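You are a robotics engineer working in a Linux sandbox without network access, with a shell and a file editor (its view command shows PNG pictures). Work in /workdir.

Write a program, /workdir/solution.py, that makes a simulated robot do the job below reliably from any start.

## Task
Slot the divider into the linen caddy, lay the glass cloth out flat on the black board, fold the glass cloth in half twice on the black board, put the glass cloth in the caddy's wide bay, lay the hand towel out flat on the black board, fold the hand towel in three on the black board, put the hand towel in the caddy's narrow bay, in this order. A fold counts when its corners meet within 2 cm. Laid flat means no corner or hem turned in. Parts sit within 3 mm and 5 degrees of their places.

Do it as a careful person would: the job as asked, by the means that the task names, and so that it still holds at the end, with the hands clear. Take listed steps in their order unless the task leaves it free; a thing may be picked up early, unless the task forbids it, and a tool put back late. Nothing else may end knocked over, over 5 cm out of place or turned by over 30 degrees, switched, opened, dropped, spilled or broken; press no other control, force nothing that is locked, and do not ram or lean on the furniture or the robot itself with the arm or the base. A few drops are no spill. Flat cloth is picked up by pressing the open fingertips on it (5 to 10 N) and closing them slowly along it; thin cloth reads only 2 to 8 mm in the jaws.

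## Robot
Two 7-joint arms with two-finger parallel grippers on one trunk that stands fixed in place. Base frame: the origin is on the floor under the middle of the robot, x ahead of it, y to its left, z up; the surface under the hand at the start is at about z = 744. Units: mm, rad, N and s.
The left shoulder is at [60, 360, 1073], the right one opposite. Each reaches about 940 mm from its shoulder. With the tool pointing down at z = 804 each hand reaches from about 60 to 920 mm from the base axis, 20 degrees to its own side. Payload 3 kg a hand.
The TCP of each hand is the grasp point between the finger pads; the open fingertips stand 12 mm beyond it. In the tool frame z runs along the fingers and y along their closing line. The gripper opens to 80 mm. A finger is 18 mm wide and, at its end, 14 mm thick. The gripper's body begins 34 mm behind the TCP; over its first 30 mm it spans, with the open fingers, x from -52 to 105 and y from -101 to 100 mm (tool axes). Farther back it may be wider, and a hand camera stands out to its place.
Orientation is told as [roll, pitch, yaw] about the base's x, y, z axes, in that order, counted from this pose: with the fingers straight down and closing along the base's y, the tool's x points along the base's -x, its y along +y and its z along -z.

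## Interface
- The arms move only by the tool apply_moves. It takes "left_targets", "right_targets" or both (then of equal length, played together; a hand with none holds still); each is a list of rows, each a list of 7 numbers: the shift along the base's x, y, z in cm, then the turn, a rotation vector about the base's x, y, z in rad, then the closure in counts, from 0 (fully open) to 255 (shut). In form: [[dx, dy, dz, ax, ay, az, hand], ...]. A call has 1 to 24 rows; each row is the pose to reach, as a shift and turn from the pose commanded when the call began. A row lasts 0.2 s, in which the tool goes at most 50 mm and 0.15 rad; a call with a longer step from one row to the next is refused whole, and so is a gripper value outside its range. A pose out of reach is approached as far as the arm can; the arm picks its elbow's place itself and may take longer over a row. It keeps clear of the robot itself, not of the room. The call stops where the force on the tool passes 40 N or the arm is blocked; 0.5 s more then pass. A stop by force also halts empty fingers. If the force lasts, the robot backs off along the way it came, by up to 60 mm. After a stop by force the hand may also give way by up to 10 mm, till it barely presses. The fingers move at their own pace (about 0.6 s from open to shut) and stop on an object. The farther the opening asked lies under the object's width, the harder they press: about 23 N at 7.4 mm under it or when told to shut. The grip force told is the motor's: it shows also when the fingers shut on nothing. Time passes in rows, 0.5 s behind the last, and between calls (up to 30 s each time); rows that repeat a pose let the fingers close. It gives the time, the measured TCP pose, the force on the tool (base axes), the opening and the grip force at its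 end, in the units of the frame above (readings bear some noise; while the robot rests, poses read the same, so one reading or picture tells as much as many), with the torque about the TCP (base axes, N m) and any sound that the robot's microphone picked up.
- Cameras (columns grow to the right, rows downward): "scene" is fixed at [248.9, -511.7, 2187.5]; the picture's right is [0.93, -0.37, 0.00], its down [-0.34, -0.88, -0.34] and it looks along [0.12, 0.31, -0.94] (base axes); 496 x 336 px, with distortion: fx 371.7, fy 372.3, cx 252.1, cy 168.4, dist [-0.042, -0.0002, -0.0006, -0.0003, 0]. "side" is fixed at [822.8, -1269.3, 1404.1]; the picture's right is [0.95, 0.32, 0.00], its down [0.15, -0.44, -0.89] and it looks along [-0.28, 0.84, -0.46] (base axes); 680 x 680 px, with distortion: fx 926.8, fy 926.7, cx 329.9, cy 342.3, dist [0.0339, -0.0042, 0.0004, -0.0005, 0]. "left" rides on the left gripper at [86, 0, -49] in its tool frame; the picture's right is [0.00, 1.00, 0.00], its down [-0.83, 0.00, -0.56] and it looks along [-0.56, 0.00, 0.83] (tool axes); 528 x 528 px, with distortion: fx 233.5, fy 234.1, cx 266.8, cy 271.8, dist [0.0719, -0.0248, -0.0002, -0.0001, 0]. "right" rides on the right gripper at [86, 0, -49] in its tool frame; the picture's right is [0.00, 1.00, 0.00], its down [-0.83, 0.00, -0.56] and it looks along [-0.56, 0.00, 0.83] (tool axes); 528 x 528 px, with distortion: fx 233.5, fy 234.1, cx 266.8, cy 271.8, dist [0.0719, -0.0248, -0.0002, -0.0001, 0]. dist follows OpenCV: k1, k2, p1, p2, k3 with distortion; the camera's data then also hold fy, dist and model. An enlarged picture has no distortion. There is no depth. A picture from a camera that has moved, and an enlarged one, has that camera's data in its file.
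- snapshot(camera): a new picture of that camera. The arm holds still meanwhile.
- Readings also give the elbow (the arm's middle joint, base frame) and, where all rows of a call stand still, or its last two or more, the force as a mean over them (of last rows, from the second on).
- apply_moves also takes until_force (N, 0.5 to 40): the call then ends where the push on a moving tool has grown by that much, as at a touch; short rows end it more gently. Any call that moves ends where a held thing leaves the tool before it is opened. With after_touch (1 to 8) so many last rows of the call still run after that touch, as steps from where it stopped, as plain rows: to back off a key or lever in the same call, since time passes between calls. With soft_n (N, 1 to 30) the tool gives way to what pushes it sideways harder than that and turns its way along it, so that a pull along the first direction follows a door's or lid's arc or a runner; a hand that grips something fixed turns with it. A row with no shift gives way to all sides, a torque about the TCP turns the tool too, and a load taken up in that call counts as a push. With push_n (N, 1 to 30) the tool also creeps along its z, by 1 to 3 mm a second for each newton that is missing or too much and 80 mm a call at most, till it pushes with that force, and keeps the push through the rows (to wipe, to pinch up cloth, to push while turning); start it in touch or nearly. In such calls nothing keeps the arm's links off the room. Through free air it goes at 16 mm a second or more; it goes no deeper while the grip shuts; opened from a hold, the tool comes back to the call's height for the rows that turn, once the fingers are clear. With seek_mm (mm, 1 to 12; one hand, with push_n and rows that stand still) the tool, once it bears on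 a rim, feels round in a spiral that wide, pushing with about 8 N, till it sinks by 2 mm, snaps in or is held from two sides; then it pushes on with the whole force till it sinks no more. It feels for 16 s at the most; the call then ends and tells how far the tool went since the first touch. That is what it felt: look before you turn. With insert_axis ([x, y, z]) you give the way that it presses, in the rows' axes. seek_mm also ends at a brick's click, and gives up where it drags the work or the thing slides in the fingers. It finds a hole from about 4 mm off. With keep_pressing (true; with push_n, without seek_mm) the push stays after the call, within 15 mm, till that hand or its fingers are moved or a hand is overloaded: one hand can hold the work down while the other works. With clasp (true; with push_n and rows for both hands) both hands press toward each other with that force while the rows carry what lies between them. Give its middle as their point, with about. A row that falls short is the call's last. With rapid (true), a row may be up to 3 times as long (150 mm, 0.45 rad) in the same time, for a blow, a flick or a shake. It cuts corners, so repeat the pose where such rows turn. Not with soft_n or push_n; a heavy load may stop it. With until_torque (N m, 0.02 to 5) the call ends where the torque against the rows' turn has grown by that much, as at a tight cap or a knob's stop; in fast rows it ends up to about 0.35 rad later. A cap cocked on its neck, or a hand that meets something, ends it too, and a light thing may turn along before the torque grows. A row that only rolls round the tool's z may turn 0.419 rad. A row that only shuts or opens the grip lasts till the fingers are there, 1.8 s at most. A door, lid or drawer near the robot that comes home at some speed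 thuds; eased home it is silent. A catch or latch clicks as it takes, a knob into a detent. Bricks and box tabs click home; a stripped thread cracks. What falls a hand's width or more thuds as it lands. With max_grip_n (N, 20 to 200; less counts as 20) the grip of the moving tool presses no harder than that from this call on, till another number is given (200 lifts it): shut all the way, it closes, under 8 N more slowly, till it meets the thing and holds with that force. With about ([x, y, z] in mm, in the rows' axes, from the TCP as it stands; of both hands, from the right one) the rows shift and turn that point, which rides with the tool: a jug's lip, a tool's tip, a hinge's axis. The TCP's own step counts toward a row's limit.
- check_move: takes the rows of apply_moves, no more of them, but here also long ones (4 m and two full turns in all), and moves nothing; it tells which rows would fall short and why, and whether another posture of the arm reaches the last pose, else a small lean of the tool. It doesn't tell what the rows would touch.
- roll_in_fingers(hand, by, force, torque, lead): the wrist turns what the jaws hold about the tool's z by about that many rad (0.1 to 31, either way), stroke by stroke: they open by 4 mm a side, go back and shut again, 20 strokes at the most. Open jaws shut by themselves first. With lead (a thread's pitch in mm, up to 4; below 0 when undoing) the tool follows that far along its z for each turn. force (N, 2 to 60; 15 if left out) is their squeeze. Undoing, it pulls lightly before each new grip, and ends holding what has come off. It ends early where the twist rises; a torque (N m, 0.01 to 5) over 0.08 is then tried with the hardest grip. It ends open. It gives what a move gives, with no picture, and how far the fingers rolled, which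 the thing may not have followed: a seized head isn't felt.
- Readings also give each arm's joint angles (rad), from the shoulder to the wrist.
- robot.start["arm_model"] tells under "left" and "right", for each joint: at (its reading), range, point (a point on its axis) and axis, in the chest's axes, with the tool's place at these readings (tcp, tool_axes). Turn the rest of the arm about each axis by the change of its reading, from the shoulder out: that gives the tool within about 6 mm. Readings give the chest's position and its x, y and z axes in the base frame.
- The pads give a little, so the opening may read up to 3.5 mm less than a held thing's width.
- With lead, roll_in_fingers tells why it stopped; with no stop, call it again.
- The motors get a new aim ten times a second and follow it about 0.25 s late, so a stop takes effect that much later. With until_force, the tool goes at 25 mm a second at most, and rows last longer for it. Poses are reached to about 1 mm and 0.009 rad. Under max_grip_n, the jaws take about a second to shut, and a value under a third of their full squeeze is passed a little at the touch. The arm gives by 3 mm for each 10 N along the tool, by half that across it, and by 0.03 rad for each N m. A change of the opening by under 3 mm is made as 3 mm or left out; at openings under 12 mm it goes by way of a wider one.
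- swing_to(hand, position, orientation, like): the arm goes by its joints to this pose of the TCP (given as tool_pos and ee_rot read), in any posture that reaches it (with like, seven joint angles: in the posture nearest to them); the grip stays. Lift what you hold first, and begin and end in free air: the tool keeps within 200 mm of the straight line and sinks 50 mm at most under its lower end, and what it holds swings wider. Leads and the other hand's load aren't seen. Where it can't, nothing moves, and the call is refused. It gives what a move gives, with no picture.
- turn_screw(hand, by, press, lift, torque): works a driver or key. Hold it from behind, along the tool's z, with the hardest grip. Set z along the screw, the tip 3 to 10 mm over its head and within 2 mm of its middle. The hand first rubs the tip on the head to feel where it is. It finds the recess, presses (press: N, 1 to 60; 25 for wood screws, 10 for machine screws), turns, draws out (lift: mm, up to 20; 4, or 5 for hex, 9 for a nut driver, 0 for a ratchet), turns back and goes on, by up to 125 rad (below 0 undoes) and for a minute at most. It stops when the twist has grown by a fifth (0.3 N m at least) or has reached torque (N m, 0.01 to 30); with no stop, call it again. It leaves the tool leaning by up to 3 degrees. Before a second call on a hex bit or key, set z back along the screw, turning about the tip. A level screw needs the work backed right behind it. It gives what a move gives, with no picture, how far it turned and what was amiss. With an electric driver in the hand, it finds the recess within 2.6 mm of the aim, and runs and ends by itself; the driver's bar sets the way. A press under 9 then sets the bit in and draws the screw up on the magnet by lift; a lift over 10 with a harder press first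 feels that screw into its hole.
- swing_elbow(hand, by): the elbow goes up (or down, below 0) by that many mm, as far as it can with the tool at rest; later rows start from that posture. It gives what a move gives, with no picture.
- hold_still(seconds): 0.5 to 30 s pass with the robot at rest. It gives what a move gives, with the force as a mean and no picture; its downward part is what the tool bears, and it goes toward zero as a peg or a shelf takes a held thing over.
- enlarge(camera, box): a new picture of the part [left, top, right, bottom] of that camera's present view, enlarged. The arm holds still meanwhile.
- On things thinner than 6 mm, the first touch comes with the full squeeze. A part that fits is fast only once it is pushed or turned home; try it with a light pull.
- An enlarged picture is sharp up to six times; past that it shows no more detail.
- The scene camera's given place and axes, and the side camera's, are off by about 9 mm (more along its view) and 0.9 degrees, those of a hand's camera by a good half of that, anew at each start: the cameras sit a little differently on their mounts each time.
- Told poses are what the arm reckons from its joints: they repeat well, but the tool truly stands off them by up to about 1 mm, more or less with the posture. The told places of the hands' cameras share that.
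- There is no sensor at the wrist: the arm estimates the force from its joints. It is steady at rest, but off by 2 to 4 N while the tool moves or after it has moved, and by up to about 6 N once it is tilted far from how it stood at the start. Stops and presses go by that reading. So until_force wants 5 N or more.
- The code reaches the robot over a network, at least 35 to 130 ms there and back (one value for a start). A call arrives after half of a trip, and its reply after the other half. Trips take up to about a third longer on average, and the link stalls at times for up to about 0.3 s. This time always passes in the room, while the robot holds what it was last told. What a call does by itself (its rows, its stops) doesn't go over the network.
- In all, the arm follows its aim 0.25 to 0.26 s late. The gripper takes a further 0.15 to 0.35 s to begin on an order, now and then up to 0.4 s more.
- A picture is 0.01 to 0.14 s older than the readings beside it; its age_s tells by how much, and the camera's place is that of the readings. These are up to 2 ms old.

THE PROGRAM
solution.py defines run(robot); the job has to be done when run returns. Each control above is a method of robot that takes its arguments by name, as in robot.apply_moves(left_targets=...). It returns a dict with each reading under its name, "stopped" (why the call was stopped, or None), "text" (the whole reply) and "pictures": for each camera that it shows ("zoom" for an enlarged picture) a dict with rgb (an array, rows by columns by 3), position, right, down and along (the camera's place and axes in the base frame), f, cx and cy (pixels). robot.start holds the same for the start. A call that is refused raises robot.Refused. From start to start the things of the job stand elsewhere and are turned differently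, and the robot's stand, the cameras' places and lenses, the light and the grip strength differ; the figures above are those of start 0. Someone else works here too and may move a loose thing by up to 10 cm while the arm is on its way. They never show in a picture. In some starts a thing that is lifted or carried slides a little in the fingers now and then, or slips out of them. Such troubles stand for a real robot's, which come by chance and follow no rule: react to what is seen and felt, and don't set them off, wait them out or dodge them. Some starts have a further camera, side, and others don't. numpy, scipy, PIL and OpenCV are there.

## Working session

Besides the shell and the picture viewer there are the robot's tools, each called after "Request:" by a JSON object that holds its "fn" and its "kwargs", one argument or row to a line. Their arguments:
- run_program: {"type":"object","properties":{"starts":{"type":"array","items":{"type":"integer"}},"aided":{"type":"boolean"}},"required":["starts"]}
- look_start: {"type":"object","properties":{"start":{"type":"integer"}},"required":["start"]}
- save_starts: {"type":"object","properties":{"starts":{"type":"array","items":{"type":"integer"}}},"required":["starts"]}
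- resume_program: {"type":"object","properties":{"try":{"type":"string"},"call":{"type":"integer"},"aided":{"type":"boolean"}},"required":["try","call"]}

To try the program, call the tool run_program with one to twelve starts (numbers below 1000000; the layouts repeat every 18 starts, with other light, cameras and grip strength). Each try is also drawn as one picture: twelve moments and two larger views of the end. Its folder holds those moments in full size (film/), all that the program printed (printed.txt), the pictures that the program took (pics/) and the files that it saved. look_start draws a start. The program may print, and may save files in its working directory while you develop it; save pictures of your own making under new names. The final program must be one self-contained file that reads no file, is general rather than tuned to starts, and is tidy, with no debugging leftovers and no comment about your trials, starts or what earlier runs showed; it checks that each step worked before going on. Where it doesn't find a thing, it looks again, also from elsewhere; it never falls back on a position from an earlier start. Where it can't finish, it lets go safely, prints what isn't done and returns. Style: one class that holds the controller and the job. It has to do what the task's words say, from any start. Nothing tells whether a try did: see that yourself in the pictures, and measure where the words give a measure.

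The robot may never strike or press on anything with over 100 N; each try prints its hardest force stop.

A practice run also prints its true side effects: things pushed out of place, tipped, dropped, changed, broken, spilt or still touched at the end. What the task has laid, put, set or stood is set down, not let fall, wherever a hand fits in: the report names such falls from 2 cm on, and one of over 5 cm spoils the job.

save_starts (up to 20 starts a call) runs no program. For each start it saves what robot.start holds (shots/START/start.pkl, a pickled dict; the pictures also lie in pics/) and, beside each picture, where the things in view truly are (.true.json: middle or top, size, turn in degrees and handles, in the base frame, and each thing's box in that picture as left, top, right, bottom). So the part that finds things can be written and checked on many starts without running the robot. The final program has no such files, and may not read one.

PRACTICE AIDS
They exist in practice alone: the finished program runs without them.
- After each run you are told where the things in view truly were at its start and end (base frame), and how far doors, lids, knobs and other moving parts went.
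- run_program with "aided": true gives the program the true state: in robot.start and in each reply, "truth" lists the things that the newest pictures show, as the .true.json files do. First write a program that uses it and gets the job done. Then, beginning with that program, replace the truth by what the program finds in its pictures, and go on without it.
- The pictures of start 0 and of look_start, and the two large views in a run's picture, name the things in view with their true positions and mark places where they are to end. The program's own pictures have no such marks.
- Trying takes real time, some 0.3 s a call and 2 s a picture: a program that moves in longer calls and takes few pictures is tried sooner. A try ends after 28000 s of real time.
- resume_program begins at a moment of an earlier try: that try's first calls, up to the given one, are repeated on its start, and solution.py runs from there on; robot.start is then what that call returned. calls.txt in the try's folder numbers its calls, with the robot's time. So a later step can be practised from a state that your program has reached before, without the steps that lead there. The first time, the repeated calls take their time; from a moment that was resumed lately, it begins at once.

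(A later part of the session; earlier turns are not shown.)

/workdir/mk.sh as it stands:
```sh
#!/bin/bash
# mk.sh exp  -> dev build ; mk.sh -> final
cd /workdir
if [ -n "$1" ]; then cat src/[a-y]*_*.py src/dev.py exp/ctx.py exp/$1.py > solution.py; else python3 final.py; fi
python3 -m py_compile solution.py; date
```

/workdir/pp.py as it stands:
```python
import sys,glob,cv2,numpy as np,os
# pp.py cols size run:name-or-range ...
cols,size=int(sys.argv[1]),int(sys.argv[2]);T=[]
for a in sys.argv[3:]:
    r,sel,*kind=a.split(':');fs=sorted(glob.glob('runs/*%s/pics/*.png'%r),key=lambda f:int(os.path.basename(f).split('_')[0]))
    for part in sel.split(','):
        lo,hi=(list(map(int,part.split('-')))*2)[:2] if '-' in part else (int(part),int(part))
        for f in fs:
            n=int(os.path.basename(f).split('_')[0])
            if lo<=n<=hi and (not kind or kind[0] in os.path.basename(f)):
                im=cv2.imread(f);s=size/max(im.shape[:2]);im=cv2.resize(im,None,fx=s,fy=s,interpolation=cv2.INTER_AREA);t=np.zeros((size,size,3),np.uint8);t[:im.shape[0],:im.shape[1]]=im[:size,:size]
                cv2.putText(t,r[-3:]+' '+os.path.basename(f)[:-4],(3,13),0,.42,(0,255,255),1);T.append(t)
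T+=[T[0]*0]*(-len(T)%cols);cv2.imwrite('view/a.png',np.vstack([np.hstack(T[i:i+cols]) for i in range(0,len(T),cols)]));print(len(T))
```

Request:
{"fn": "run_program", "kwargs": {
  "starts": [156,157,158,159,160,161,162,163,164,165,166,167],
  "aided": false
}}

```text
start 156: the program ran to its end; ended at 1000 s after 546 calls; force stops 2, the hardest at 40 N; side effects: none; picture: runs/106_start156/film.png
truly, at the start (base frame, mm): divider middle [705.0, -406.0, 766.0], turned 17.0 degrees; glass cloth middle [414.0, 381.0, 768.0], its own corners [[434.0, 350.0, 741.0], [419.0, 260.0, 760.0], [463.0, 356.0, 748.0], [398.0, 530.0, 742.0]], 15% lying open; black board top [575.0, -22.0, 744.0], turned -90.0 degrees; caddy's wide bay top [480.0, -536.0, 746.0], turned -90.0 degrees; hand towel middle [704.0, 357.0, 762.0], its own corners [[733.0, 353.0, 743.0], [758.0, 263.0, 772.0], [783.0, 341.0, 761.0], [714.0, 493.0, 748.0]], 32% lying open; caddy's narrow bay top [480.0, -351.0, 746.0], turned -90.0 degrees; linen caddy middle [480.0, -455.0, 767.0], turned -90.0 degrees
truly, at the end (base frame, mm): divider middle [481.0, -431.0, 772.0], turned -90.0 degrees; glass cloth middle [514.0, -532.0, 752.0], its own corners [[619.0, -471.0, 747.0], [613.0, -462.0, 749.0], [609.0, -464.0, 765.0], [615.0, -488.0, 747.0]], 25% lying open; black board top [575.0, -22.0, 744.0], turned -90.0 degrees; caddy's wide bay top [480.0, -536.0, 746.0], turned -90.0 degrees; hand towel middle [469.0, -351.0, 756.0], its own corners [[583.0, -407.0, 760.0], [341.0, -383.0, 761.0], [359.0, -280.0, 759.0], [591.0, -309.0, 765.0]], 34% lying open; caddy's narrow bay top [480.0, -351.0, 746.0], turned -90.0 degrees; linen caddy middle [480.0, -455.0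, 767.0], turned -90.0 degrees
525 s: glass cloth flat
888 s: hand towel flat
998 s: end

start 157: the program crashed; ended at 1858 s after 1001 calls; force stops 5, the hardest at 40 N; side effects: linen glass cloth is still touched; picture: runs/106_start157/film.png
truly, at the start (base frame, mm): divider middle [717.0, -423.0, 766.0], turned -5.0 degrees; glass cloth middle [501.0, 411.0, 766.0], its own corners [[510.0, 368.0, 743.0], [467.0, 310.0, 745.0], [572.0, 381.0, 741.0], [553.0, 566.0, 741.0]], 16% lying open; black board top [625.0, 28.0, 744.0], turned -90.0 degrees; caddy's wide bay top [530.0, -486.0, 746.0], turned -90.0 degrees; hand towel middle [792.0, 446.0, 762.0], its own corners [[819.0, 442.0, 743.0], [852.0, 359.0, 777.0], [871.0, 434.0, 757.0], [811.0, 569.0, 745.0]], 30% lying open; caddy's narrow bay top [530.0, -301.0, 746.0], turned -90.0 degrees; linen caddy middle [530.0, -405.0, 767.0], turned -90.0 degrees
truly, at the end (base frame, mm): divider middle [531.0, -382.0, 772.0], turned -90.0 degrees; glass cloth middle [271.0, 8.0, 982.0], its own corners [[281.0, -139.0, 770.0], [285.0, 168.0, 780.0], [276.0, 147.0, 1176.0], [271.0, -134.0, 1194.0]], 10% lying open; black board top [625.0, 28.0, 744.0], turned -90.0 degrees; caddy's wide bay top [530.0, -486.0, 746.0], turned -90.0 degrees; hand towel middle [792.0, 446.0, 762.0], its own corners [[819.0, 442.0, 743.0], [852.0, 359.0, 777.0], [871.0, 434.0, 757.0], [811.0, 569.0, 745.0]], 30% lying open; caddy's narrow bay top [530.0, -301.0, 746.0], turned -90.0 degrees
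776 s: glass cloth flat
823 s: the glass cloth isn't folded true
850 s: shake-out from 26 held None
882 s: shake-out from 38 held 2.7
1269 s: glass cloth flat
1414 s: the glass cloth hasn't stayed folded
1457 s: shake-out from 26 held 7.8
Traceback (most recent call last):
  File "solution.py", line 2200, in run
    job.work()
    ~~~~~~~~^^
  File "solution.py", line 2153, in work
    self.put_away(cloth)
    ~~~~~~~~~~~~~^^^^^^^
  File "solution.py", line 2135, in put_away
    outline, first = self.spread(cloth, near)
                     ~~~~~~~~~~~^^^^^^^^^^^^^
  File "solution.py", line 2192, in spread
    found = super().spread(cloth, near)
  File "solution.py", line 1808, in spread
    shunned, near, trailed = [], self.hang_out(cloth, hang), False
                                 ~~~~~~~~~~~~~^^^^^^^^^^^^^
  File "solution.py", line 1694, in hang_out
    self.move(plan.down, 34.0)
    ~~~~~~~~~^^^^^^^^^^^^^^^^^
  File "solution.py", line 916, in move
    return self.play(rows, **options)
           ~~~~~~~~~^^^^^^^^^^^^^^^^^
  File "solution.py", line 922, in play
    stopped = self.apply({hand: rows[hand][:24] for hand in rows}, **options)
  File "solution.py", line 2174, in apply
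    raise TimeoutError("cut off by the practice wall clock at %.0f s" % self.state["time_s"])
TimeoutError: cut off by the practice wall clock at 1858 s

start 158: the program crashed; ended at 3571 s after 2234 calls; force stops 53, the hardest at 40 N; side effects: none; picture: runs/106_start158/film.png
truly, at the start (base frame, mm): divider middle [633.0, -755.0, 766.0], turned -12.0 degrees; glass cloth middle [349.0, 2.0, 770.0], its own corners [[364.0, -18.0, 741.0], [325.0, -104.0, 746.0], [396.0, -36.0, 748.0], [324.0, 135.0, 741.0]], 14% lying open; black board top [525.0, -372.0, 744.0], turned -90.0 degrees; caddy's wide bay top [430.0, -886.0, 746.0], turned -90.0 degrees; hand towel middle [681.0, 52.0, 761.0], its own corners [[706.0, 40.0, 743.0], [715.0, -52.0, 774.0], [757.0, 6.0, 755.0], [732.0, 156.0, 743.0]], 29% lying open; caddy's narrow bay top [430.0, -701.0, 746.0], turned -90.0 degrees
truly, at the end (base frame, mm): divider middle [469.0, -795.0, 772.0], turned -98.0 degrees; glass cloth middle [366.0, 453.0, 750.0], its own corners [[341.0, 460.0, 741.0], [421.0, 338.0, 727.0], [389.0, 533.0, 751.0], [389.0, 310.0, 675.0]], 27% lying open; black board top [525.0, -372.0, 744.0], turned -90.0 degrees; caddy's wide bay top [455.0, -898.0, 746.0], turned -98.0 degrees; hand towel middle [679.0, 52.0, 760.0], its own corners [[706.0, 40.0, 743.0], [721.0, -82.0, 743.0], [756.0, 1.0, 760.0], [733.0, 156.0, 743.0]], 34% lying open; caddy's narrow bay top [481.0, -715.0, 746.0], turned -98.0 degrees; linen caddy middle [467.0, -818.0, 767.0], turned -98.0 degrees
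 flat
2967 s: shake-out from 26 held None
3008 s: shake-out from 38 held None
3044 s: shake-out from 64 held None
3084 s: shake-out from 64 held None
3151 s: shake-out from 64 held None
3190 s: shake-out from 64 held None
3230 s: shake-out from 64 held None
3267 s: shake-out from 64 held None
3303 s: shake-out from 64 held None
3338 s: shake-out from 64 held None
3400 s: shake-out from 64 held None
3439 s: shake-out from 64 held None
3469 s: shake-out from 64 held None
3506 s: shake-out from 64 held None
3544 s: shake-out from 64 held None
Traceback (most recent call last):
  File "solution.py", line 2200, in run
    job.work()
    ~~~~~~~~^^
  File "solution.py", line 2153, in work
    self.put_away(cloth)
    ~~~~~~~~~~~~~^^^^^^^
  File "solution.py", line 2135, in put_away
    outline, first = self.spread(cloth, near)
                     ~~~~~~~~~~~^^^^^^^^^^^^^
  File "solution.py", line 2192, in spread
    found = super().spread(cloth, near)
  File "solution.py", line 1786, in spread
    near = self.shake_out(cloth, outline, (26.0, 38.0, 64.0)[min(attempt, 2)])
  File "solution.py", line 2183, in shake_out
    where = super().shake_out(cloth, outline, opening)
  File "solution.py", line 1602, in shake_out
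    if self.travel(self.over(nips, poses, 90)) or not self.pinch(nips, poses, 8.0 + 25 * caged, 160 * UP):
                                                      ~~~~~~~~~~^^^^^^^^^^^^^^^^^^^^^^^^^^^^^^^^^^^^^^^^^
  File "solution.py", line 1422, in pinch
    self.put_back(nips, poses)
    ~~~~~~~~~~~~~^^^^^^^^^^^^^
  File "solution.py", line 1430, in put_back
    self.let_go(poses)
    ~~~~~~~~~~~^^^^^^^
  File "solution.py", line 1443, in let_go
    self.move([self.shifted(hands, at_height(away, height)) for height in (28, 110)])
    ~~~~~~~~~^^^^^^^^^^^^^^^^^^^^^^^^^^^^^^^^^^^^^^^^^^^^^^^^^^^^^^^^^^^^^^^^^^^^^^^^
  File "solution.py", line 916, in move
    return self.play(rows, **options)
           ~~~~~~~~~^^^^^^^^^^^^^^^^^
  File "solution.py", line 922, in play
    stopped = self.apply({hand: rows[hand][:24] for hand in rows}, **options)
  File "solution.py", line 2174, in apply
    raise TimeoutError("cut off by the practice wall clock at %.0f s" % self.state["time_s"])
TimeoutError: cut off by the practice wall clock at 3571 s

start 159: the program ran to its end; ended at 1751 s after 1001 calls; force stops 2, the hardest at 40 N; side effects: none; picture: runs/106_start159/film.png
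truly, at the start (base frame, mm): divider middle [805.0, -633.0, 766.0], turned -20.0 degrees; glass cloth middle [531.0, 175.0, 768.0], its own corners [[546.0, 149.0, 741.0], [544.0, 69.0, 761.0], [598.0, 175.0, 741.0], [450.0, 274.0, 741.0]], 14% lying open; black board top [625.0, -222.0, 744.0], turned -90.0 degrees; caddy's wide bay top [530.0, -736.0, 746.0], turned -90.0 degrees; hand towel middle [808.0, 131.0, 761.0], its own corners [[830.0, 114.0, 743.0], [801.0, 19.0, 768.0], [858.0, 46.0, 752.0], [887.0, 229.0, 749.0]], 30% lying open; caddy's narrow bay top [530.0, -551.0, 746.0], turned -90.0 degrees; linen caddy middle [530.0, -655.0, 767.0], turned -90.0 degrees
truly, at the end (base frame, mm): divider middle [531.0, -632.0, 772.0], turned -90.0 degrees; glass cloth middle [500.0, -730.0, 752.0], its own corners [[403.0, -806.0, 757.0], [424.0, -793.0, 747.0], [402.0, -809.0, 747.0], [404.0, -812.0, 755.0]], 25% lying open; black board top [625.0, -222.0, 744.0], turned -90.0 degrees; caddy's wide bay top [530.0, -735.0, 746.0], turned -90.0 degrees; hand towel middle [526.0, -554.0, 756.0], its own corners [[634.0, -488.0, 769.0], [402.0, -508.0, 774.0], [410.0, -617.0, 758.0], [651.0, -587.0, 755.0]], 34% lying open; caddy's narrow bay top [530.0, -550.0, 746.0], turned -90.0 degrees; linen caddy middle [530.0, -654.0, 767.0], turned -90.0 degrees
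207 s: glass cloth flat
310 s: the glass cloth isn't folded true
328 s: shake-out from 26 held None
354 s: shake-out from 38 held 1.7
660 s: glass cloth flat
904 s: hand towel flat
1035 s: the hand towel hasn't stayed folded
1054 s: shake-out from 26 held None
1080 s: shake-out from 38 held 7.8
1385 s: hand towel flat
1464 s: the hand towel isn't folded true
1492 s: shake-out from 26 held 6.5
1630 s: hand towel flat
1750 s: end

start 160: the program crashed; ended at 1977 s after 1034 calls; force stops 8, the hardest at 59 N; side effects: linen hand towel is still touched; picture: runs/106_start160/film.png
truly, at the start (base frame, mm): divider middle [708.0, -669.0, 766.0], turned -3.0 degrees; glass cloth middle [409.0, 72.0, 764.0], its own corners [[424.0, 48.0, 741.0], [439.0, -32.0, 768.0], [468.0, 49.0, 741.0], [388.0, 166.0, 741.0]], 14% lying open; black board top [525.0, -272.0, 744.0], turned -90.0 degrees; caddy's wide bay top [430.0, -786.0, 746.0], turned -90.0 degrees; hand towel middle [669.0, 137.0, 760.0], its own corners [[690.0, 123.0, 743.0], [689.0, 28.0, 772.0], [748.0, 72.0, 748.0], [715.0, 274.0, 749.0]], 32% lying open; caddy's narrow bay top [430.0, -601.0, 746.0], turned -90.0 degrees; linen caddy middle [430.0, -705.0, 767.0], turned -90.0 degrees
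truly, at the end (base frame, mm): divider middle [429.0, -684.0, 772.0], turned -91.0 degrees; glass cloth middle [455.0, -790.0, 751.0], its own corners [[561.0, -723.0, 747.0], [559.0, -726.0, 757.0], [567.0, -728.0, 748.0], [558.0, -717.0, 754.0]], 25% lying open; black board top [525.0, -272.0, 744.0], turned -90.0 degrees; caddy's wide bay top [428.0, -788.0, 746.0], turned -90.0 degrees; hand towel middle [549.0, -238.0, 750.0], its own corners [[537.0, -111.0, 747.0], [472.0, -54.0, 747.0], [428.0, -407.0, 747.0], [660.0, -405.0, 770.0]], 81% lying open; caddy's narrow bay top [430.0, -603.0, 746.0], turned -90.0 degrees; linen caddy middle [429.0, -707.0, 767.0], turned -90.0 degrees
245 s: glass cloth flat
408 s: the glass cloth hasn't stayed folded
430 s: shake-out from 26 held None
462 s: shake-out from 38 held 2.3
1035 s: glass cloth flat
1335 s: hand towel flat
1425 s: the hand towel isn't folded true
1447 s: shake-out from 26 held None
1474 s: shake-out from 38 held 7.8
1712 s: hand towel flat
1820 s: the hand towel isn't folded true
1842 s: shake-out from 26 held None
1868 s: shake-out from 38 held 4.7
Traceback (most recent call last):
  File "solution.py", line 2200, in run
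    job.work()
    ~~~~~~~~^^
  File "solution.py", line 2153, in work
    self.put_away(cloth)
    ~~~~~~~~~~~~~^^^^^^^
  File "solution.py", line 2135, in put_away
    outline, first = self.spread(cloth, near)
                     ~~~~~~~~~~~^^^^^^^^^^^^^
  File "solution.py", line 2192, in spread
    found = super().spread(cloth, near)
  File "solution.py", line 1808, in spread
    shunned, near, trailed = [], self.hang_out(cloth, hang), False
                                 ~~~~~~~~~~~~~^^^^^^^^^^^^^
  File "solution.py", line 1705, in hang_out
    self.lay_hem(way)
    ~~~~~~~~~~~~^^^^^
  File "solution.py", line 1457, in lay_hem
    self.grip(HANDS, [opening])
    ~~~~~~~~~^^^^^^^^^^^^^^^^^^
  File "solution.py", line 948, in grip
    return self.apply({hand: self.in_place(hand, openings) for hand in hands}, **options)
           ~~~~~~~~~~^^^^^^^^^^^^^^^^^^^^^^^^^^^^^^^^^^^^^^^^^^^^^^^^^^^^^^^^^^^^^^^^^^^^
  File "solution.py", line 2174, in apply
    raise TimeoutError("cut off by the practice wall clock at %.0f s" % self.state["time_s"])
TimeoutError: cut off by the practice wall clock at 1977 s

start 161: the program ran to its end; ended at 966 s after 556 calls; force stops 1, the hardest at 40 N; side effects: none; picture: runs/106_start161/film.png
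truly, at the start (base frame, mm): divider middle [848.0, -407.0, 766.0], turned -7.0 degrees; glass cloth middle [556.0, 329.0, 770.0], its own corners [[572.0, 299.0, 741.0], [550.0, 216.0, 743.0], [612.0, 275.0, 753.0], [520.0, 475.0, 741.0]], 15% lying open; black board top [675.0, -22.0, 744.0], turned -90.0 degrees; caddy's wide bay top [580.0, -536.0, 746.0], turned -90.0 degrees; hand towel middle [780.0, 317.0, 762.0], its own corners [[805.0, 306.0, 743.0], [796.0, 213.0, 771.0], [834.0, 249.0, 761.0], [829.0, 444.0, 748.0]], 31% lying open; caddy's narrow bay top [580.0, -351.0, 746.0], turned -90.0 degrees; linen caddy middle [580.0, -455.0, 767.0], turned -90.0 degrees
truly, at the end (base frame, mm): divider middle [581.0, -432.0, 772.0], turned -90.0 degrees; glass cloth middle [553.0, -541.0, 751.0], its own corners [[455.0, -610.0, 747.0], [445.0, -606.0, 754.0], [444.0, -611.0, 747.0], [458.0, -619.0, 749.0]], 25% lying open; black board top [675.0, -22.0, 744.0], turned -90.0 degrees; caddy's wide bay top [580.0, -536.0, 746.0], turned -90.0 degrees; hand towel middle [567.0, -361.0, 757.0], its own corners [[676.0, -290.0, 771.0], [439.0, -325.0, 773.0], [458.0, -414.0, 777.0], [694.0, -389.0, 755.0]], 33% lying open; caddy's narrow bay top [580.0, -351.0, 746.0], turned -90.0 degrees; linen caddy middle [580.0, -455.0, 767.0], turned -90.0 degrees
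224 s: glass cloth flat
534 s: hand towel flat
643 s: the hand towel hasn't stayed folded
666 s: shake-out from 26 held None
702 s: shake-out from 38 held 9.2
729 s: shake-out from 64 held 5.0
848 s: hand towel flat
963 s: end

start 162: the program ran to its end; ended at 1003 s after 604 calls; force stops 0; side effects: none; picture: runs/106_start162/film.png
truly, at the start (base frame, mm): divider middle [645.0, -396.0, 766.0], turned 7.0 degrees; glass cloth middle [469.0, 423.0, 774.0], its own corners [[475.0, 414.0, 741.0], [467.0, 313.0, 750.0], [530.0, 410.0, 741.0], [394.0, 489.0, 741.0]], 13% lying open; black board top [525.0, 28.0, 744.0], turned -90.0 degrees; caddy's wide bay top [430.0, -486.0, 746.0], turned -90.0 degrees; hand towel middle [700.0, 366.0, 762.0], its own corners [[729.0, 361.0, 743.0], [747.0, 269.0, 770.0], [781.0, 346.0, 762.0], [716.0, 499.0, 747.0]], 31% lying open; caddy's narrow bay top [430.0, -301.0, 746.0], turned -90.0 degrees; linen caddy middle [430.0, -405.0, 767.0], turned -90.0 degrees
truly, at the end (base frame, mm): divider middle [431.0, -383.0, 772.0], turned -90.0 degrees; glass cloth middle [390.0, -486.0, 752.0], its own corners [[290.0, -560.0, 760.0], [291.0, -535.0, 747.0], [289.0, -566.0, 747.0], [302.0, -559.0, 759.0]], 25% lying open; black board top [525.0, 28.0, 744.0], turned -90.0 degrees; caddy's wide bay top [429.0, -487.0, 746.0], turned -90.0 degrees; hand towel middle [418.0, -310.0, 755.0], its own corners [[526.0, -367.0, 768.0], [290.0, -346.0, 754.0], [302.0, -247.0, 768.0], [544.0, -272.0, 768.0]], 35% lying open; caddy's narrow bay top [430.0, -302.0, 746.0], turned -90.0 degrees; linen caddy middle [430.0, -406.0, 767.0], turned -90.0 degrees
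554 s: glass cloth flat
575 s: glass cloth flat
825 s: row 1 steps farther than a row can; nothing moved
882 s: hand towel flat
1001 s: end

start 163: the program ran to its end; ended at 1087 s after 630 calls; force stops 0; side effects: none; picture: runs/106_start163/film.png
truly, at the start (base frame, mm): divider middle [819.0, -449.0, 766.0], turned -4.0 degrees; glass cloth middle [584.0, 359.0, 769.0], its own corners [[599.0, 344.0, 741.0], [591.0, 248.0, 748.0], [627.0, 354.0, 741.0], [517.0, 497.0, 741.0]], 17% lying open; black board top [675.0, -22.0, 744.0], turned -90.0 degrees; caddy's wide bay top [580.0, -536.0, 746.0], turned -90.0 degrees; hand towel middle [802.0, 304.0, 761.0], its own corners [[829.0, 296.0, 743.0], [851.0, 204.0, 771.0], [877.0, 267.0, 758.0], [822.0, 449.0, 749.0]], 32% lying open; caddy's narrow bay top [580.0, -351.0, 746.0], turned -90.0 degrees; linen caddy middle [580.0, -455.0, 767.0], turned -90.0 degrees
truly, at the end (base frame, mm): divider middle [580.0, -430.0, 772.0], turned -90.0 degrees; glass cloth middle [556.0, -531.0, 752.0], its own corners [[452.0, -604.0, 765.0], [462.0, -609.0, 767.0], [450.0, -597.0, 774.0], [459.0, -579.0, 747.0]], 26% lying open; black board top [675.0, -22.0, 744.0], turned -90.0 degrees; caddy's wide bay top [579.0, -535.0, 746.0], turned -90.0 degrees; hand towel middle [593.0, -339.0, 756.0], its own corners [[477.0, -277.0, 778.0], [721.0, -303.0, 767.0], [709.0, -396.0, 759.0], [471.0, -381.0, 759.0]], 33% lying open; caddy's narrow bay top [580.0, -350.0, 746.0], turned -90.0 degrees; linen caddy middle [580.0, -454.0, 767.0], turned -90.0 degrees
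324 s: glass cloth flat
422 s: the glass cloth isn't folded true
456 s: shake-out from 26 held 2.0
641 s: glass cloth flat
862 s: hand towel flat
916 s: the hand towel isn't folded true
962 s: hand towel flat
1084 s: end

start 164: the program crashed; ended at 1850 s after 1094 calls; force stops 3, the hardest at 40 N; side effects: linen hand towel is still touched; picture: runs/106_start164/film.png
truly, at the start (base frame, mm): divider middle [679.0, -410.0, 766.0], turned 25.0 degrees; glass cloth middle [446.0, 412.0, 773.0], its own corners [[464.0, 391.0, 746.0], [438.0, 306.0, 741.0], [524.0, 419.0, 741.0], [400.0, 519.0, 741.0]], 14% lying open; black board top [525.0, 28.0, 744.0], turned -90.0 degrees; caddy's wide bay top [430.0, -486.0, 746.0], turned -90.0 degrees; hand towel middle [697.0, 413.0, 762.0], its own corners [[724.0, 406.0, 743.0], [745.0, 325.0, 776.0], [770.0, 378.0, 763.0], [723.0, 533.0, 746.0]], 29% lying open; caddy's narrow bay top [430.0, -301.0, 746.0], turned -90.0 degrees
truly, at the end (base frame, mm): divider middle [427.0, -383.0, 772.0], turned 90.0 degrees; glass cloth middle [464.0, -494.0, 754.0], its own corners [[540.0, -412.0, 747.0], [558.0, -420.0, 752.0], [563.0, -441.0, 747.0], [555.0, -416.0, 752.0]], 24% lying open; black board top [525.0, 28.0, 744.0], turned -90.0 degrees; caddy's wide bay top [427.0, -487.0, 746.0], turned -90.0 degrees; hand towel middle [697.0, 413.0, 762.0], its own corners [[724.0, 406.0, 743.0], [747.0, 327.0, 777.0], [770.0, 378.0, 762.0], [723.0, 534.0, 746.0]], 28% lying open; caddy's narrow bay top [426.0, -302.0, 746.0], turned -90.0 degrees; linen caddy middle [426.0, -406.0, 767.0], turned -90.0 degrees
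646 s: glass cloth flat
799 s: glass cloth flat
898 s: the glass cloth isn't folded true
929 s: shake-out from 26 held 2.5
1252 s: glass cloth flat
1409 s: the glass cloth hasn't stayed folded
1441 s: shake-out from 26 held 1.4
1697 s: glass cloth flat
Traceback (most recent call last):
  File "solution.py", line 2200, in run
    job.work()
    ~~~~~~~~^^
  File "solution.py", line 2153, in work
    self.put_away(cloth)
    ~~~~~~~~~~~~~^^^^^^^
  File "solution.py", line 2135, in put_away
    outline, first = self.spread(cloth, near)
                     ~~~~~~~~~~~^^^^^^^^^^^^^
  File "solution.py", line 2192, in spread
    found = super().spread(cloth, near)
  File "solution.py", line 1804, in spread
    if self.travel(self.over(nips, poses, 70)) or not self.pinch(nips, poses, 4.0 if share > 0.7 else 9.0,
                                                      ~~~~~~~~~~^^^^^^^^^^^^^^^^^^^^^^^^^^^^^^^^^^^^^^^^^^
  File "solution.py", line 1406, in pinch
    if not self.press(nips, poses, slack):
           ~~~~~~~~~~^^^^^^^^^^^^^^^^^^^^
  File "solution.py", line 1381, in press
    self.bear(poses, int(4 + slack / 3))
    ~~~~~~~~~^^^^^^^^^^^^^^^^^^^^^^^^^^^
  File "solution.py", line 1370, in bear
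    self.apply({h: self.in_place(h, [self.opening[h]] * rows) for h in hands}, push_n=PINCH_PUSH)
    ~~~~~~~~~~^^^^^^^^^^^^^^^^^^^^^^^^^^^^^^^^^^^^^^^^^^^^^^^^^^^^^^^^^^^^^^^^^^^^^^^^^^^^^^^^^^^
  File "solution.py", line 2174, in apply
    raise TimeoutError("cut off by the practice wall clock at %.0f s" % self.state["time_s"])
TimeoutError: cut off by the practice wall clock at 1850 s

start 165: the program crashed; ended at 1898 s after 1031 calls; force stops 1, the hardest at 40 N; side effects: linen glass cloth is still touched; picture: runs/106_start165/film.png
truly, at the start (base frame, mm): divider middle [766.0, -662.0, 766.0], turned 17.0 degrees; glass cloth middle [536.0, 72.0, 767.0], its own corners [[537.0, 55.0, 741.0], [525.0, -35.0, 741.0], [593.0, 70.0, 741.0], [522.0, 232.0, 741.0]], 22% lying open; black board top [625.0, -272.0, 744.0], turned -90.0 degrees; caddy's wide bay top [530.0, -786.0, 746.0], turned -90.0 degrees; hand towel middle [787.0, 94.0, 760.0], its own corners [[818.0, 95.0, 743.0], [868.0, 21.0, 772.0], [872.0, 62.0, 761.0], [744.0, 236.0, 749.0]], 31% lying open; caddy's narrow bay top [530.0, -601.0, 746.0], turned -90.0 degrees; linen caddy middle [530.0, -705.0, 767.0], turned -90.0 degrees
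truly, at the end (base frame, mm): divider middle [531.0, -682.0, 772.0], turned 90.0 degrees; glass cloth middle [513.0, -785.0, 755.0], its own corners [[440.0, -840.0, 755.0], [504.0, -835.0, 784.0], [441.0, -864.0, 789.0], [420.0, -839.0, 774.0]], 22% lying open; black board top [625.0, -272.0, 744.0], turned -90.0 degrees; caddy's wide bay top [530.0, -786.0, 746.0], turned -90.0 degrees; hand towel middle [787.0, 94.0, 760.0], its own corners [[818.0, 95.0, 743.0], [869.0, 21.0, 772.0], [872.0, 62.0, 760.0], [744.0, 236.0, 749.0]], 31% lying open; caddy's narrow bay top [530.0, -601.0, 746.0], turned -90.0 degrees; linen caddy middle [530.0, -705.0, 767.0], turned -90.0 degrees
684 s: glass cloth flat
822 s: the glass cloth isn't folded true
857 s: shake-out from 26 held 1.8
1044 s: glass cloth flat
1108 s: the glass cloth isn't folded true
1384 s: glass cloth flat
1548 s: the glass cloth hasn't stayed folded
1581 s: shake-out from 26 held 2.3
1676 s: glass cloth flat
Traceback (most recent call last):
  File "solution.py", line 2200, in run
    job.work()
    ~~~~~~~~^^
  File "solution.py", line 2153, in work
    self.put_away(cloth)
    ~~~~~~~~~~~~~^^^^^^^
  File "solution.py", line 2139, in put_away
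    return self.stow(cloth, self.fold_again(cloth, first.after, strict), strict)
           ~~~~~~~~~^^^^^^^^^^^^^^^^^^^^^^^^^^^^^^^^^^^^^^^^^^^^^^^^^^^^^^^^^^^^
  File "solution.py", line 2112, in stow
    self.lay_packet(cloth, plan)
    ~~~~~~~~~~~~~~~^^^^^^^^^^^^^
  File "solution.py", line 2087, in lay_packet
    self.open_ridge(hand)
    ~~~~~~~~~~~~~~~^^^^^^
  File "solution.py", line 2062, in open_ridge
    self.grip([hand], [0.0] * 4, push_n=4.0)
    ~~~~~~~~~^^^^^^^^^^^^^^^^^^^^^^^^^^^^^^^
  File "solution.py", line 948, in grip
    return self.apply({hand: self.in_place(hand, openings) for hand in hands}, **options)
           ~~~~~~~~~~^^^^^^^^^^^^^^^^^^^^^^^^^^^^^^^^^^^^^^^^^^^^^^^^^^^^^^^^^^^^^^^^^^^^
  File "solution.py", line 2174, in apply
    raise TimeoutError("cut off by the practice wall clock at %.0f s" % self.state["time_s"])
TimeoutError: cut off by the practice wall clock at 1898 s

start 166: the program crashed; ended at 1996 s after 1078 calls; force stops 9, the hardest at 40 N; side effects: linen glass cloth is still touched; picture: runs/106_start166/film.png
truly, at the start (base frame, mm): divider middle [677.0, -632.0, 766.0], turned -24.0 degrees; glass cloth middle [413.0, 121.0, 767.0], its own corners [[418.0, 93.0, 745.0], [396.0, 17.0, 745.0], [463.0, 130.0, 741.0], [436.0, 281.0, 741.0]], 20% lying open; black board top [525.0, -222.0, 744.0], turned -90.0 degrees; caddy's wide bay top [430.0, -736.0, 746.0], turned -90.0 degrees; hand towel middle [635.0, 142.0, 761.0], its own corners [[659.0, 127.0, 743.0], [646.0, 34.0, 772.0], [691.0, 70.0, 756.0], [705.0, 257.0, 749.0]], 30% lying open; caddy's narrow bay top [430.0, -551.0, 746.0], turned -90.0 degrees; linen caddy middle [430.0, -655.0, 767.0], turned -90.0 degrees
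truly, at the end (base frame, mm): divider middle [429.0, -630.0, 772.0], turned -90.0 degrees; glass cloth middle [583.0, -192.0, 748.0], its own corners [[799.0, -91.0, 760.0], [743.0, -342.0, 750.0], [363.0, -338.0, 751.0], [441.0, -67.0, 756.0]], 83% lying open; black board top [525.0, -222.0, 744.0], turned -90.0 degrees; caddy's wide bay top [428.0, -734.0, 746.0], turned -90.0 degrees; hand towel middle [634.0, 141.0, 760.0], its own corners [[659.0, 127.0, 743.0], [643.0, 22.0, 765.0], [693.0, 62.0, 755.0], [705.0, 256.0, 749.0]], 32% lying open; caddy's narrow bay top [428.0, -549.0, 746.0], turned -90.0 degrees; linen caddy middle [428.0, -653.0, 767.0], turned -90.0 degrees
329 s: glass cloth flat
448 s: the glass cloth isn't folded true
470 s: shake-out from 26 held None
498 s: shake-out from 38 held 2.6
1036 s: glass cloth flat
1183 s: the glass cloth hasn't stayed folded
1219 s: shake-out from 26 held 2.2
1294 s: glass cloth flat
1338 s: the glass cloth isn't folded true
1355 s: shake-out from 26 held None
1380 s: shake-out from 38 held 2.2
1778 s: glass cloth flat
1833 s: the glass cloth isn't folded true
1858 s: shake-out from 26 held None
1885 s: shake-out from 38 held 3.0
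Traceback (most recent call last):
  File "solution.py", line 2200, in run
    job.work()
    ~~~~~~~~^^
  File "solution.py", line 2153, in work
    self.put_away(cloth)
    ~~~~~~~~~~~~~^^^^^^^
  File "solution.py", line 2135, in put_away
    outline, first = self.spread(cloth, near)
                     ~~~~~~~~~~~^^^^^^^^^^^^^
  File "solution.py", line 2192, in spread
    found = super().spread(cloth, near)
  File "solution.py", line 1804, in spread
    if self.travel(self.over(nips, poses, 70)) or not self.pinch(nips, poses, 4.0 if share > 0.7 else 9.0,
                                                      ~~~~~~~~~~^^^^^^^^^^^^^^^^^^^^^^^^^^^^^^^^^^^^^^^^^^
  File "solution.py", line 1408, in pinch
    tilts = self.skimming_tilts(nips)
  File "solution.py", line 1396, in skimming_tilts
    self.bear(floors)
    ~~~~~~~~~^^^^^^^^
  File "solution.py", line 1370, in bear
    self.apply({h: self.in_place(h, [self.opening[h]] * rows) for h in hands}, push_n=PINCH_PUSH)
    ~~~~~~~~~~^^^^^^^^^^^^^^^^^^^^^^^^^^^^^^^^^^^^^^^^^^^^^^^^^^^^^^^^^^^^^^^^^^^^^^^^^^^^^^^^^^^
  File "solution.py", line 2174, in apply
    raise TimeoutError("cut off by the practice wall clock at %.0f s" % self.state["time_s"])
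TimeoutError: cut off by the practice wall clock at 1996 s

start 167: the program ran to its end; ended at 116 s after 80 calls; force stops 0; side effects: none; picture: runs/106_start167/film.png
truly, at the start (base frame, mm): divider middle [681.0, -437.0, 766.0], turned 3.0 degrees; glass cloth middle [505.0, 351.0, 768.0], its own corners [[517.0, 324.0, 745.0], [472.0, 247.0, 745.0], [569.0, 341.0, 741.0], [565.0, 497.0, 743.0]], 15% lying open; black board top [575.0, -22.0, 744.0], turned -90.0 degrees; caddy's wide bay top [480.0, -536.0, 746.0], turned -90.0 degrees; hand towel middle [737.0, 348.0, 757.0], its own corners [[763.0, 327.0, 743.0], [731.0, 230.0, 763.0], [806.0, 263.0, 750.0], [816.0, 477.0, 748.0]], 37% lying open; caddy's narrow bay top [480.0, -351.0, 746.0], turned -90.0 degrees
truly, at the end (base frame, mm): divider middle [479.0, -431.0, 772.0], turned -90.0 degrees; glass cloth middle [505.0, 351.0, 768.0], its own corners [[517.0, 324.0, 745.0], [472.0, 247.0, 745.0], [569.0, 341.0, 741.0], [565.0, 497.0, 743.0]], 15% lying open; black board top [575.0, -22.0, 744.0], turned -90.0 degrees; caddy's wide bay top [478.0, -535.0, 746.0], turned -90.0 degrees; hand towel middle [737.0, 348.0, 757.0], its own corners [[763.0, 327.0, 743.0], [731.0, 230.0, 763.0], [806.0, 263.0, 750.0], [816.0, 477.0, 748.0]], 37% lying open; caddy's narrow bay top [479.0, -350.0, 746.0], turned -90.0 degrees; linen caddy middle [478.0, -454.0, 767.0], turned -90.0 degrees
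Stopped because the divider isn't seen within reach. Not done: slot the divider into the caddy; lay the glass cloth out flat; fold the glass cloth in half twice; put the glass cloth in the wide bay; lay the hand towel out flat; fold the hand towel in three; put the hand towel in the narrow bay.
114 s: end
```

```bash
cd /workdir && ./mk.sh && cat src/d_z_divider.py; cat runs/106_start158/printed.txt | head -40; ls runs/106_start167/pics | grep png | tr '\n' ' '; rm -f view/a.png; python3 pp.py 6 320 106_start167:15-80
```

```text
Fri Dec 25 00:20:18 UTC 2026

    # ------------------------------------------------------------------ the divider

    def find_divider(self, hand, view):
        """The divider's outline from straight above, and that view; it is sought in a view first, then all over."""
        for place in [None] + [self.table.world((x, y)) for y in (-400, 0, 400) for x in (120, -120)]:
            if place is not None:
                view = self.look(self.hand_for(place), place, 450.0)
            divider = divider_seen(view, self.table, self.caddy, RIM_Z - 20)
            for _ in range(4):
                if divider is None or self.needed_lean(hand, at_height(divider.middle, RIM_Z)) is None:
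                    break
                aim, view = divider.middle, self.look_along(hand, divider)
                divider = divider_seen(view, self.table, self.caddy, RIM_Z)
                self.log("divider", divider)
                if divider and divider.size[0] > 220 and np.all(np.abs(divider.local(aim)) < (35, 20)):
                    return divider, view
        raise Trouble("the divider isn't seen within reach")

    def still_stands(self, hand, divider, looks):
        """Come down close over the divider; False if it has been moved meanwhile."""
        self.go([{hand: self.above(hand, divider, RIM_Z + 42, self.pose(hand).yaw)}], 70.0)
        seen, support = fit_box(self.picture(hand), divider, (10.0, 4.0), looks)
        self.log("close look", divider.local(seen.middle), support.tolist())
        return support[1].max() >= 4 and abs(divider.local(seen.middle)[1]) < 3

    def holds_divider(self, hand, width=DIVIDER_SIZE[1]):
        return self.opening[hand] == 0 and -4.5 < self.width(hand) - width < 3

    def in_caddy(self, divider):
        return self.caddy.outside(divider.world([(x, 0) for x in np.linspace(-130, 130, 9)])).min() < 0

    def lift_clear(self, hand):
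        self.move([{hand: Pose(at_height(self.tcp(hand), RIM_Z + DIVIDER_HEIGHT + 10))}], 30.0)

    def take_divider(self, hand, divider, heights):
        """Close the jaws across the divider at ever lower heights till they hold it, and lift it."""
        room = abs(self.caddy.outside(divider.middle)) - divider.size[1] / 2 - FINGER - 8
        opening = divider.size[1] + np.clip(2 * room, 8, 28)
        for z in heights:
            grasp = self.above(hand, divider, z, self.pose(hand).yaw)._replace(opening=opening)
            if self.move([{hand: grasp}], 15.0, until_force=15.0):
                break
            self.grip([hand], [divider.size[1] + 8, 0.0])
            self.log("gripped", self.width(hand), self.state[hand + "_finger_force"], self.force(hand))
            if self.holds_divider(hand, divider.size[1]):
                break
            self.grip([hand], [opening])
        self.lift_clear(hand)
        return self.holds_divider(hand, divider.size[1])

    def pick_up_fallen(self, hand, divider):
        """Take up a divider that is on its side or askew in the caddy; returns the hand that has it then."""
        flat = divider.size[1] > 2.5 * DIVIDER_SIZE[1]
        width, height = (DIVIDER_HEIGHT, DIVIDER_SIZE[1]) if flat else (DIVIDER_SIZE[1], DIVIDER_HEIGHT)
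        passes = flat and not self.in_caddy(divider)
        yaw = self.above(hand, divider, RIM_Z).yaw
        spot = Frame(divider.middle - passes * 0.4 * HANDS_APART * heading(yaw), yaw, np.array([DIVIDER_SIZE[0], width]))
        away = self.caddy.axes[np.argmax(np.abs(self.caddy.local(divider.middle)) - CADDY_SIZE / 2)]
        away = away * np.sign(away @ (divider.middle - self.caddy.middle))
        crowding = 12 - self.caddy.outside(spot.world(UNDERSIDE[:, :2] * (-1, 1))).min()
        if passes and crowding > 0:
            start = divider._replace(yaw=divider.yaw + np.pi / 2)
            self.slide(start, start._replace(middle=start.middle + (crowding + 8) * away), height)
            return hand
        floors = np.linspace(RIM_Z, CADDY_FLOOR_Z + 4 * flat, 3) if self.in_caddy(divider) else [self.level(spot.middle)]
        self.go([{hand: self.above(hand, spot, RIM_Z + 90, yaw)}], 70.0)
        taken = self.take_divider(hand, spot, [floor + max(height - DIVIDER_BITE, FINGERTIP + 1) for floor in floors])
        return self.pass_divider(hand) if taken and passes else hand

    def pass_divider(self, giver):
        """Pass a divider that is held flat to the other hand, at right angles; returns the hand that has it."""
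        def pose(hand, back, opening=None, tilt=np.pi / 4):
            yaw = -SIDE[hand] * np.pi / 2
            lean = lean_toward(heading(0.0) * (tilt if hand == giver else -tilt))
            at = self.shoulder[hand] * (1, 0, 1) + (400, SIDE[hand] * HANDS_APART / 2, -120)
            return Pose(at - back * tool_axes(yaw, lean)[:, 2], yaw, opening, lean)

        taker, edge = OTHER[giver], DIVIDER_HEIGHT / 2 - DIVIDER_BITE
        clear = Pose(at_height(self.tcp(giver), TRAVEL_Z))
        self.move([{giver: goal} for goal in (clear, pose(giver, 0, tilt=0.0), pose(giver, 0))])
        if self.holds_divider(giver, DIVIDER_HEIGHT):
            self.move([{taker: pose(taker, 130, 80.0)}, {taker: pose(taker, edge)}], 30.0)
            self.grip([taker], [20.0, 0.0])
        if not self.holds_divider(taker):
            self.move([{taker: pose(taker, 130, 80.0)}, {taker: self.rest_pose(taker)}])
            return giver
        self.grip([giver], [80.0])
        self.move([{giver: pose(giver, 130)}, {giver: self.rest_pose(giver)}])
        return taker

    def put_divider_down(self, hand):
        """Set a held divider down on the board, which also levels it."""
        spot = Frame(self.board.world((-90, 45 * SIDE[hand])), self.board.yaw + np.pi / 2, DIVIDER_SIZE)
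        over = self.above(hand, spot, RIM_Z + DIVIDER_HEIGHT + 45)._replace(opening=0.0)
        self.move([{hand: Pose(at_height(self.tcp(hand), over.at[2]))}, {hand: over}], 30.0)
        if self.holds(hand):
            drop = DIVIDER_HEIGHT - DIVIDER_BITE - 12 if self.holds_divider(hand) else FINGERTIP
            self.move([{hand: Pose(at_height(self.tcp(hand), BOARD_Z + drop))}], 5.0, until_force=8.0)
        self.grip([hand], [self.width(hand) + 8, min(self.width(hand) + 38, 80.0)])

    def caddy_unmoved(self, hand):
        """Whether the caddy's edges, in both directions, are still seen where they were."""
        view = self.picture(hand)
        view.last_row = PALM_ROW
        fitting = np.zeros(2)
        for pixels, _, axis, _ in box_edges(view, self.caddy, 14.0, CADDY_LOOKS):
            fitting[axis] += len(pixels)
        self.log("hover look", fitting)
        return fitting.min() >= 2

    def lower_divider(self, hand):
        """Dip one end into its slot, slide it against the wall, level the divider and lower it; True once down."""
        slot = Frame(self.caddy.world((0, self.slot)), self.caddy.yaw, DIVIDER_SIZE)
        yaw = self.above(hand, slot, RIM_Z + 60).yaw
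        ahead = heading(yaw)
        wall = slot.middle - (CADDY_SIZE[0] / 2 - CADDY_WALL) * ahead
        heel = np.array([DIVIDER_SIZE[0] / 2, 0.0, DIVIDER_HEIGHT - DIVIDER_BITE - 12])

        def stages(*steps):
            return [{hand: Pose(at_height(wall + play * ahead, z) - tool_axes(yaw, lean_toward(tilt * ahead)) @ heel,
                                yaw, None, lean_toward(tilt * ahead))} for play, z, tilt in steps]

        if (self.move(stages((5, RIM_Z + 32, 0.0), (5, RIM_Z + 20, 0.07))) or not self.caddy_unmoved(hand)
                or self.move(stages((5, RIM_Z, 0.07)), 4.0, until_force=8.0)
                or self.move(stages((-5, RIM_Z, 0.07), (-5, RIM_Z, 0.06), (-4.2, RIM_Z, 0.05), (-4, RIM_Z, 0.035),
                                    (-4, RIM_Z, 0.02), (-4, RIM_Z, 0.0)), 2.5, until_force=12.0)):
            return False
        self.move(stages((-4, RIM_Z - 15, 0.0), (1.5, CADDY_FLOOR_Z + 16, 0.0)), 5.0, until_force=15.0)
        self.grip([hand], [0.0] * 5, push_n=8.0)
        self.log("lowered", self.tcp(hand), self.force(hand))
        return self.tcp(hand)[2] < CADDY_FLOOR_Z + DIVIDER_HEIGHT

    def is_seated(self, hand, divider):
        """Whether the divider is seen in line with its slot, and its top is felt as low as it can go."""
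        ends = self.caddy.local(divider.world([(x * DIVIDER_SIZE[0] / 2, 0) for x in (-1, 1)]))
        if divider.size[1] > 2 * DIVIDER_SIZE[1] or np.abs(ends[:, 1] - self.slot).max() > 7:
            return False
        top = CADDY_FLOOR_Z + DIVIDER_HEIGHT + FINGERTIP
        over = self.above(hand, divider, top + 60)._replace(opening=0.0)
        self.go([{hand: over}], 70.0)
        self.move([{hand: Pose(at_height(over.at, top + 3))}], 5.0, until_force=7.0)
        self.grip([hand], [0.0] * 6, push_n=9.0)
        seated = abs(self.tcp(hand)[2] - top) < 3
        self.log("pressed", self.tcp(hand)[2] - top, self.force(hand), ends[:, 1])
        self.move([{hand: over}])
        return seated

    def fit_divider(self):
        for _ in range(14):
            view = self.find_caddy()
            self.slot = self.slot or SLOT_OFFSET * slot_side(view, self.caddy)
            hand = self.hand_for(self.caddy.middle)
            divider, view = self.find_divider(hand, view)
            if self.is_seated(hand, divider):
                return
            if self.in_caddy(divider) or divider.size[1] > 2.5 * DIVIDER_SIZE[1]:
                hand = self.pick_up_fallen(hand, divider)
            else:
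                top = DIVIDER_HEIGHT + self.level(divider.middle)
                looks = DIVIDER_LOOKS._replace(top=top)
                divider, support = fit_box(view, divider._replace(size=DIVIDER_SIZE), (25.0, 20.0, 6.0), looks)
                self.log("stands", divider, support.tolist())
                if (support[0].max() >= 2 and support[1].max() >= 8 and self.still_stands(hand, divider, looks)
                        and self.take_divider(hand, divider, [top - DIVIDER_BITE]) and self.lower_divider(hand)):
                    self.grip([hand], [40.0])
            if self.holds(hand):
                self.put_divider_down(hand)
        raise Trouble("the divider would not go into its slot")
222 s: glass cloth flat
247 s: glass cloth flat
301 s: the glass cloth isn't folded true
325 s: shake-out from 26 held None
360 s: shake-out from 38 held 2.4
463 s: shake-out from 64 held None
505 s: shake-out from 64 held None
545 s: shake-out from 64 held None
586 s: shake-out from 64 held None
620 s: shake-out from 64 held None
666 s: shake-out from 64 held None
705 s: shake-out from 64 held None
750 s: shake-out from 64 held None
783 s: shake-out from 64 held None
830 s: shake-out from 64 held None
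867 s: shake-out from 64 held None
911 s: shake-out from 64 held None
949 s: shake-out from 64 held None
989 s: shake-out from 64 held None
1030 s: shake-out from 64 held None
1061 s: shake-out from 64 held None
1100 s: shake-out from 64 held None
1140 s: shake-out from 64 held None
1176 s: shake-out from 64 held None
1219 s: shake-out from 64 held None
1219 s: the glass cloth would not lie flat
1254 s: shake-out from 26 held None
1295 s: shake-out from 38 held None
1332 s: shake-out from 64 held None
1375 s: shake-out from 64 held None
1408 s: shake-out from 64 held None
1450 s: shake-out from 64 held None
1492 s: shake-out from 64 held None
1528 s: shake-out from 64 held None
1572 s: shake-out from 64 held None
1644 s: shake-out from 64 held None
1684 s: shake-out from 64 held None
1723 s: shake-out from 64 held None
1759 s: shake-out from 64 held None
1849 s: shake-out from 64 held None
000_left.png 000_right.png 000_scene.png 000_side.png 002_scene.png 004_left.png 007_left.png 009_left.png 011_right.png 014_right.png 016_right.png 019_right.png 022_right.png 024_right.png 027_right.png 033_right.png 042_right.png 045_right.png 047_right.png 051_right.png 053_right.png 056_right.png 058_right.png 060_right.png 063_right.png 065_right.png 067_right.png 070_right.png 072_right.png 075_right.png 077_right.png 080_right.png 082_right.png 085_right.png 087_right.png 089_right.png 092_right.png 094_left.png 097_left.png 24
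```

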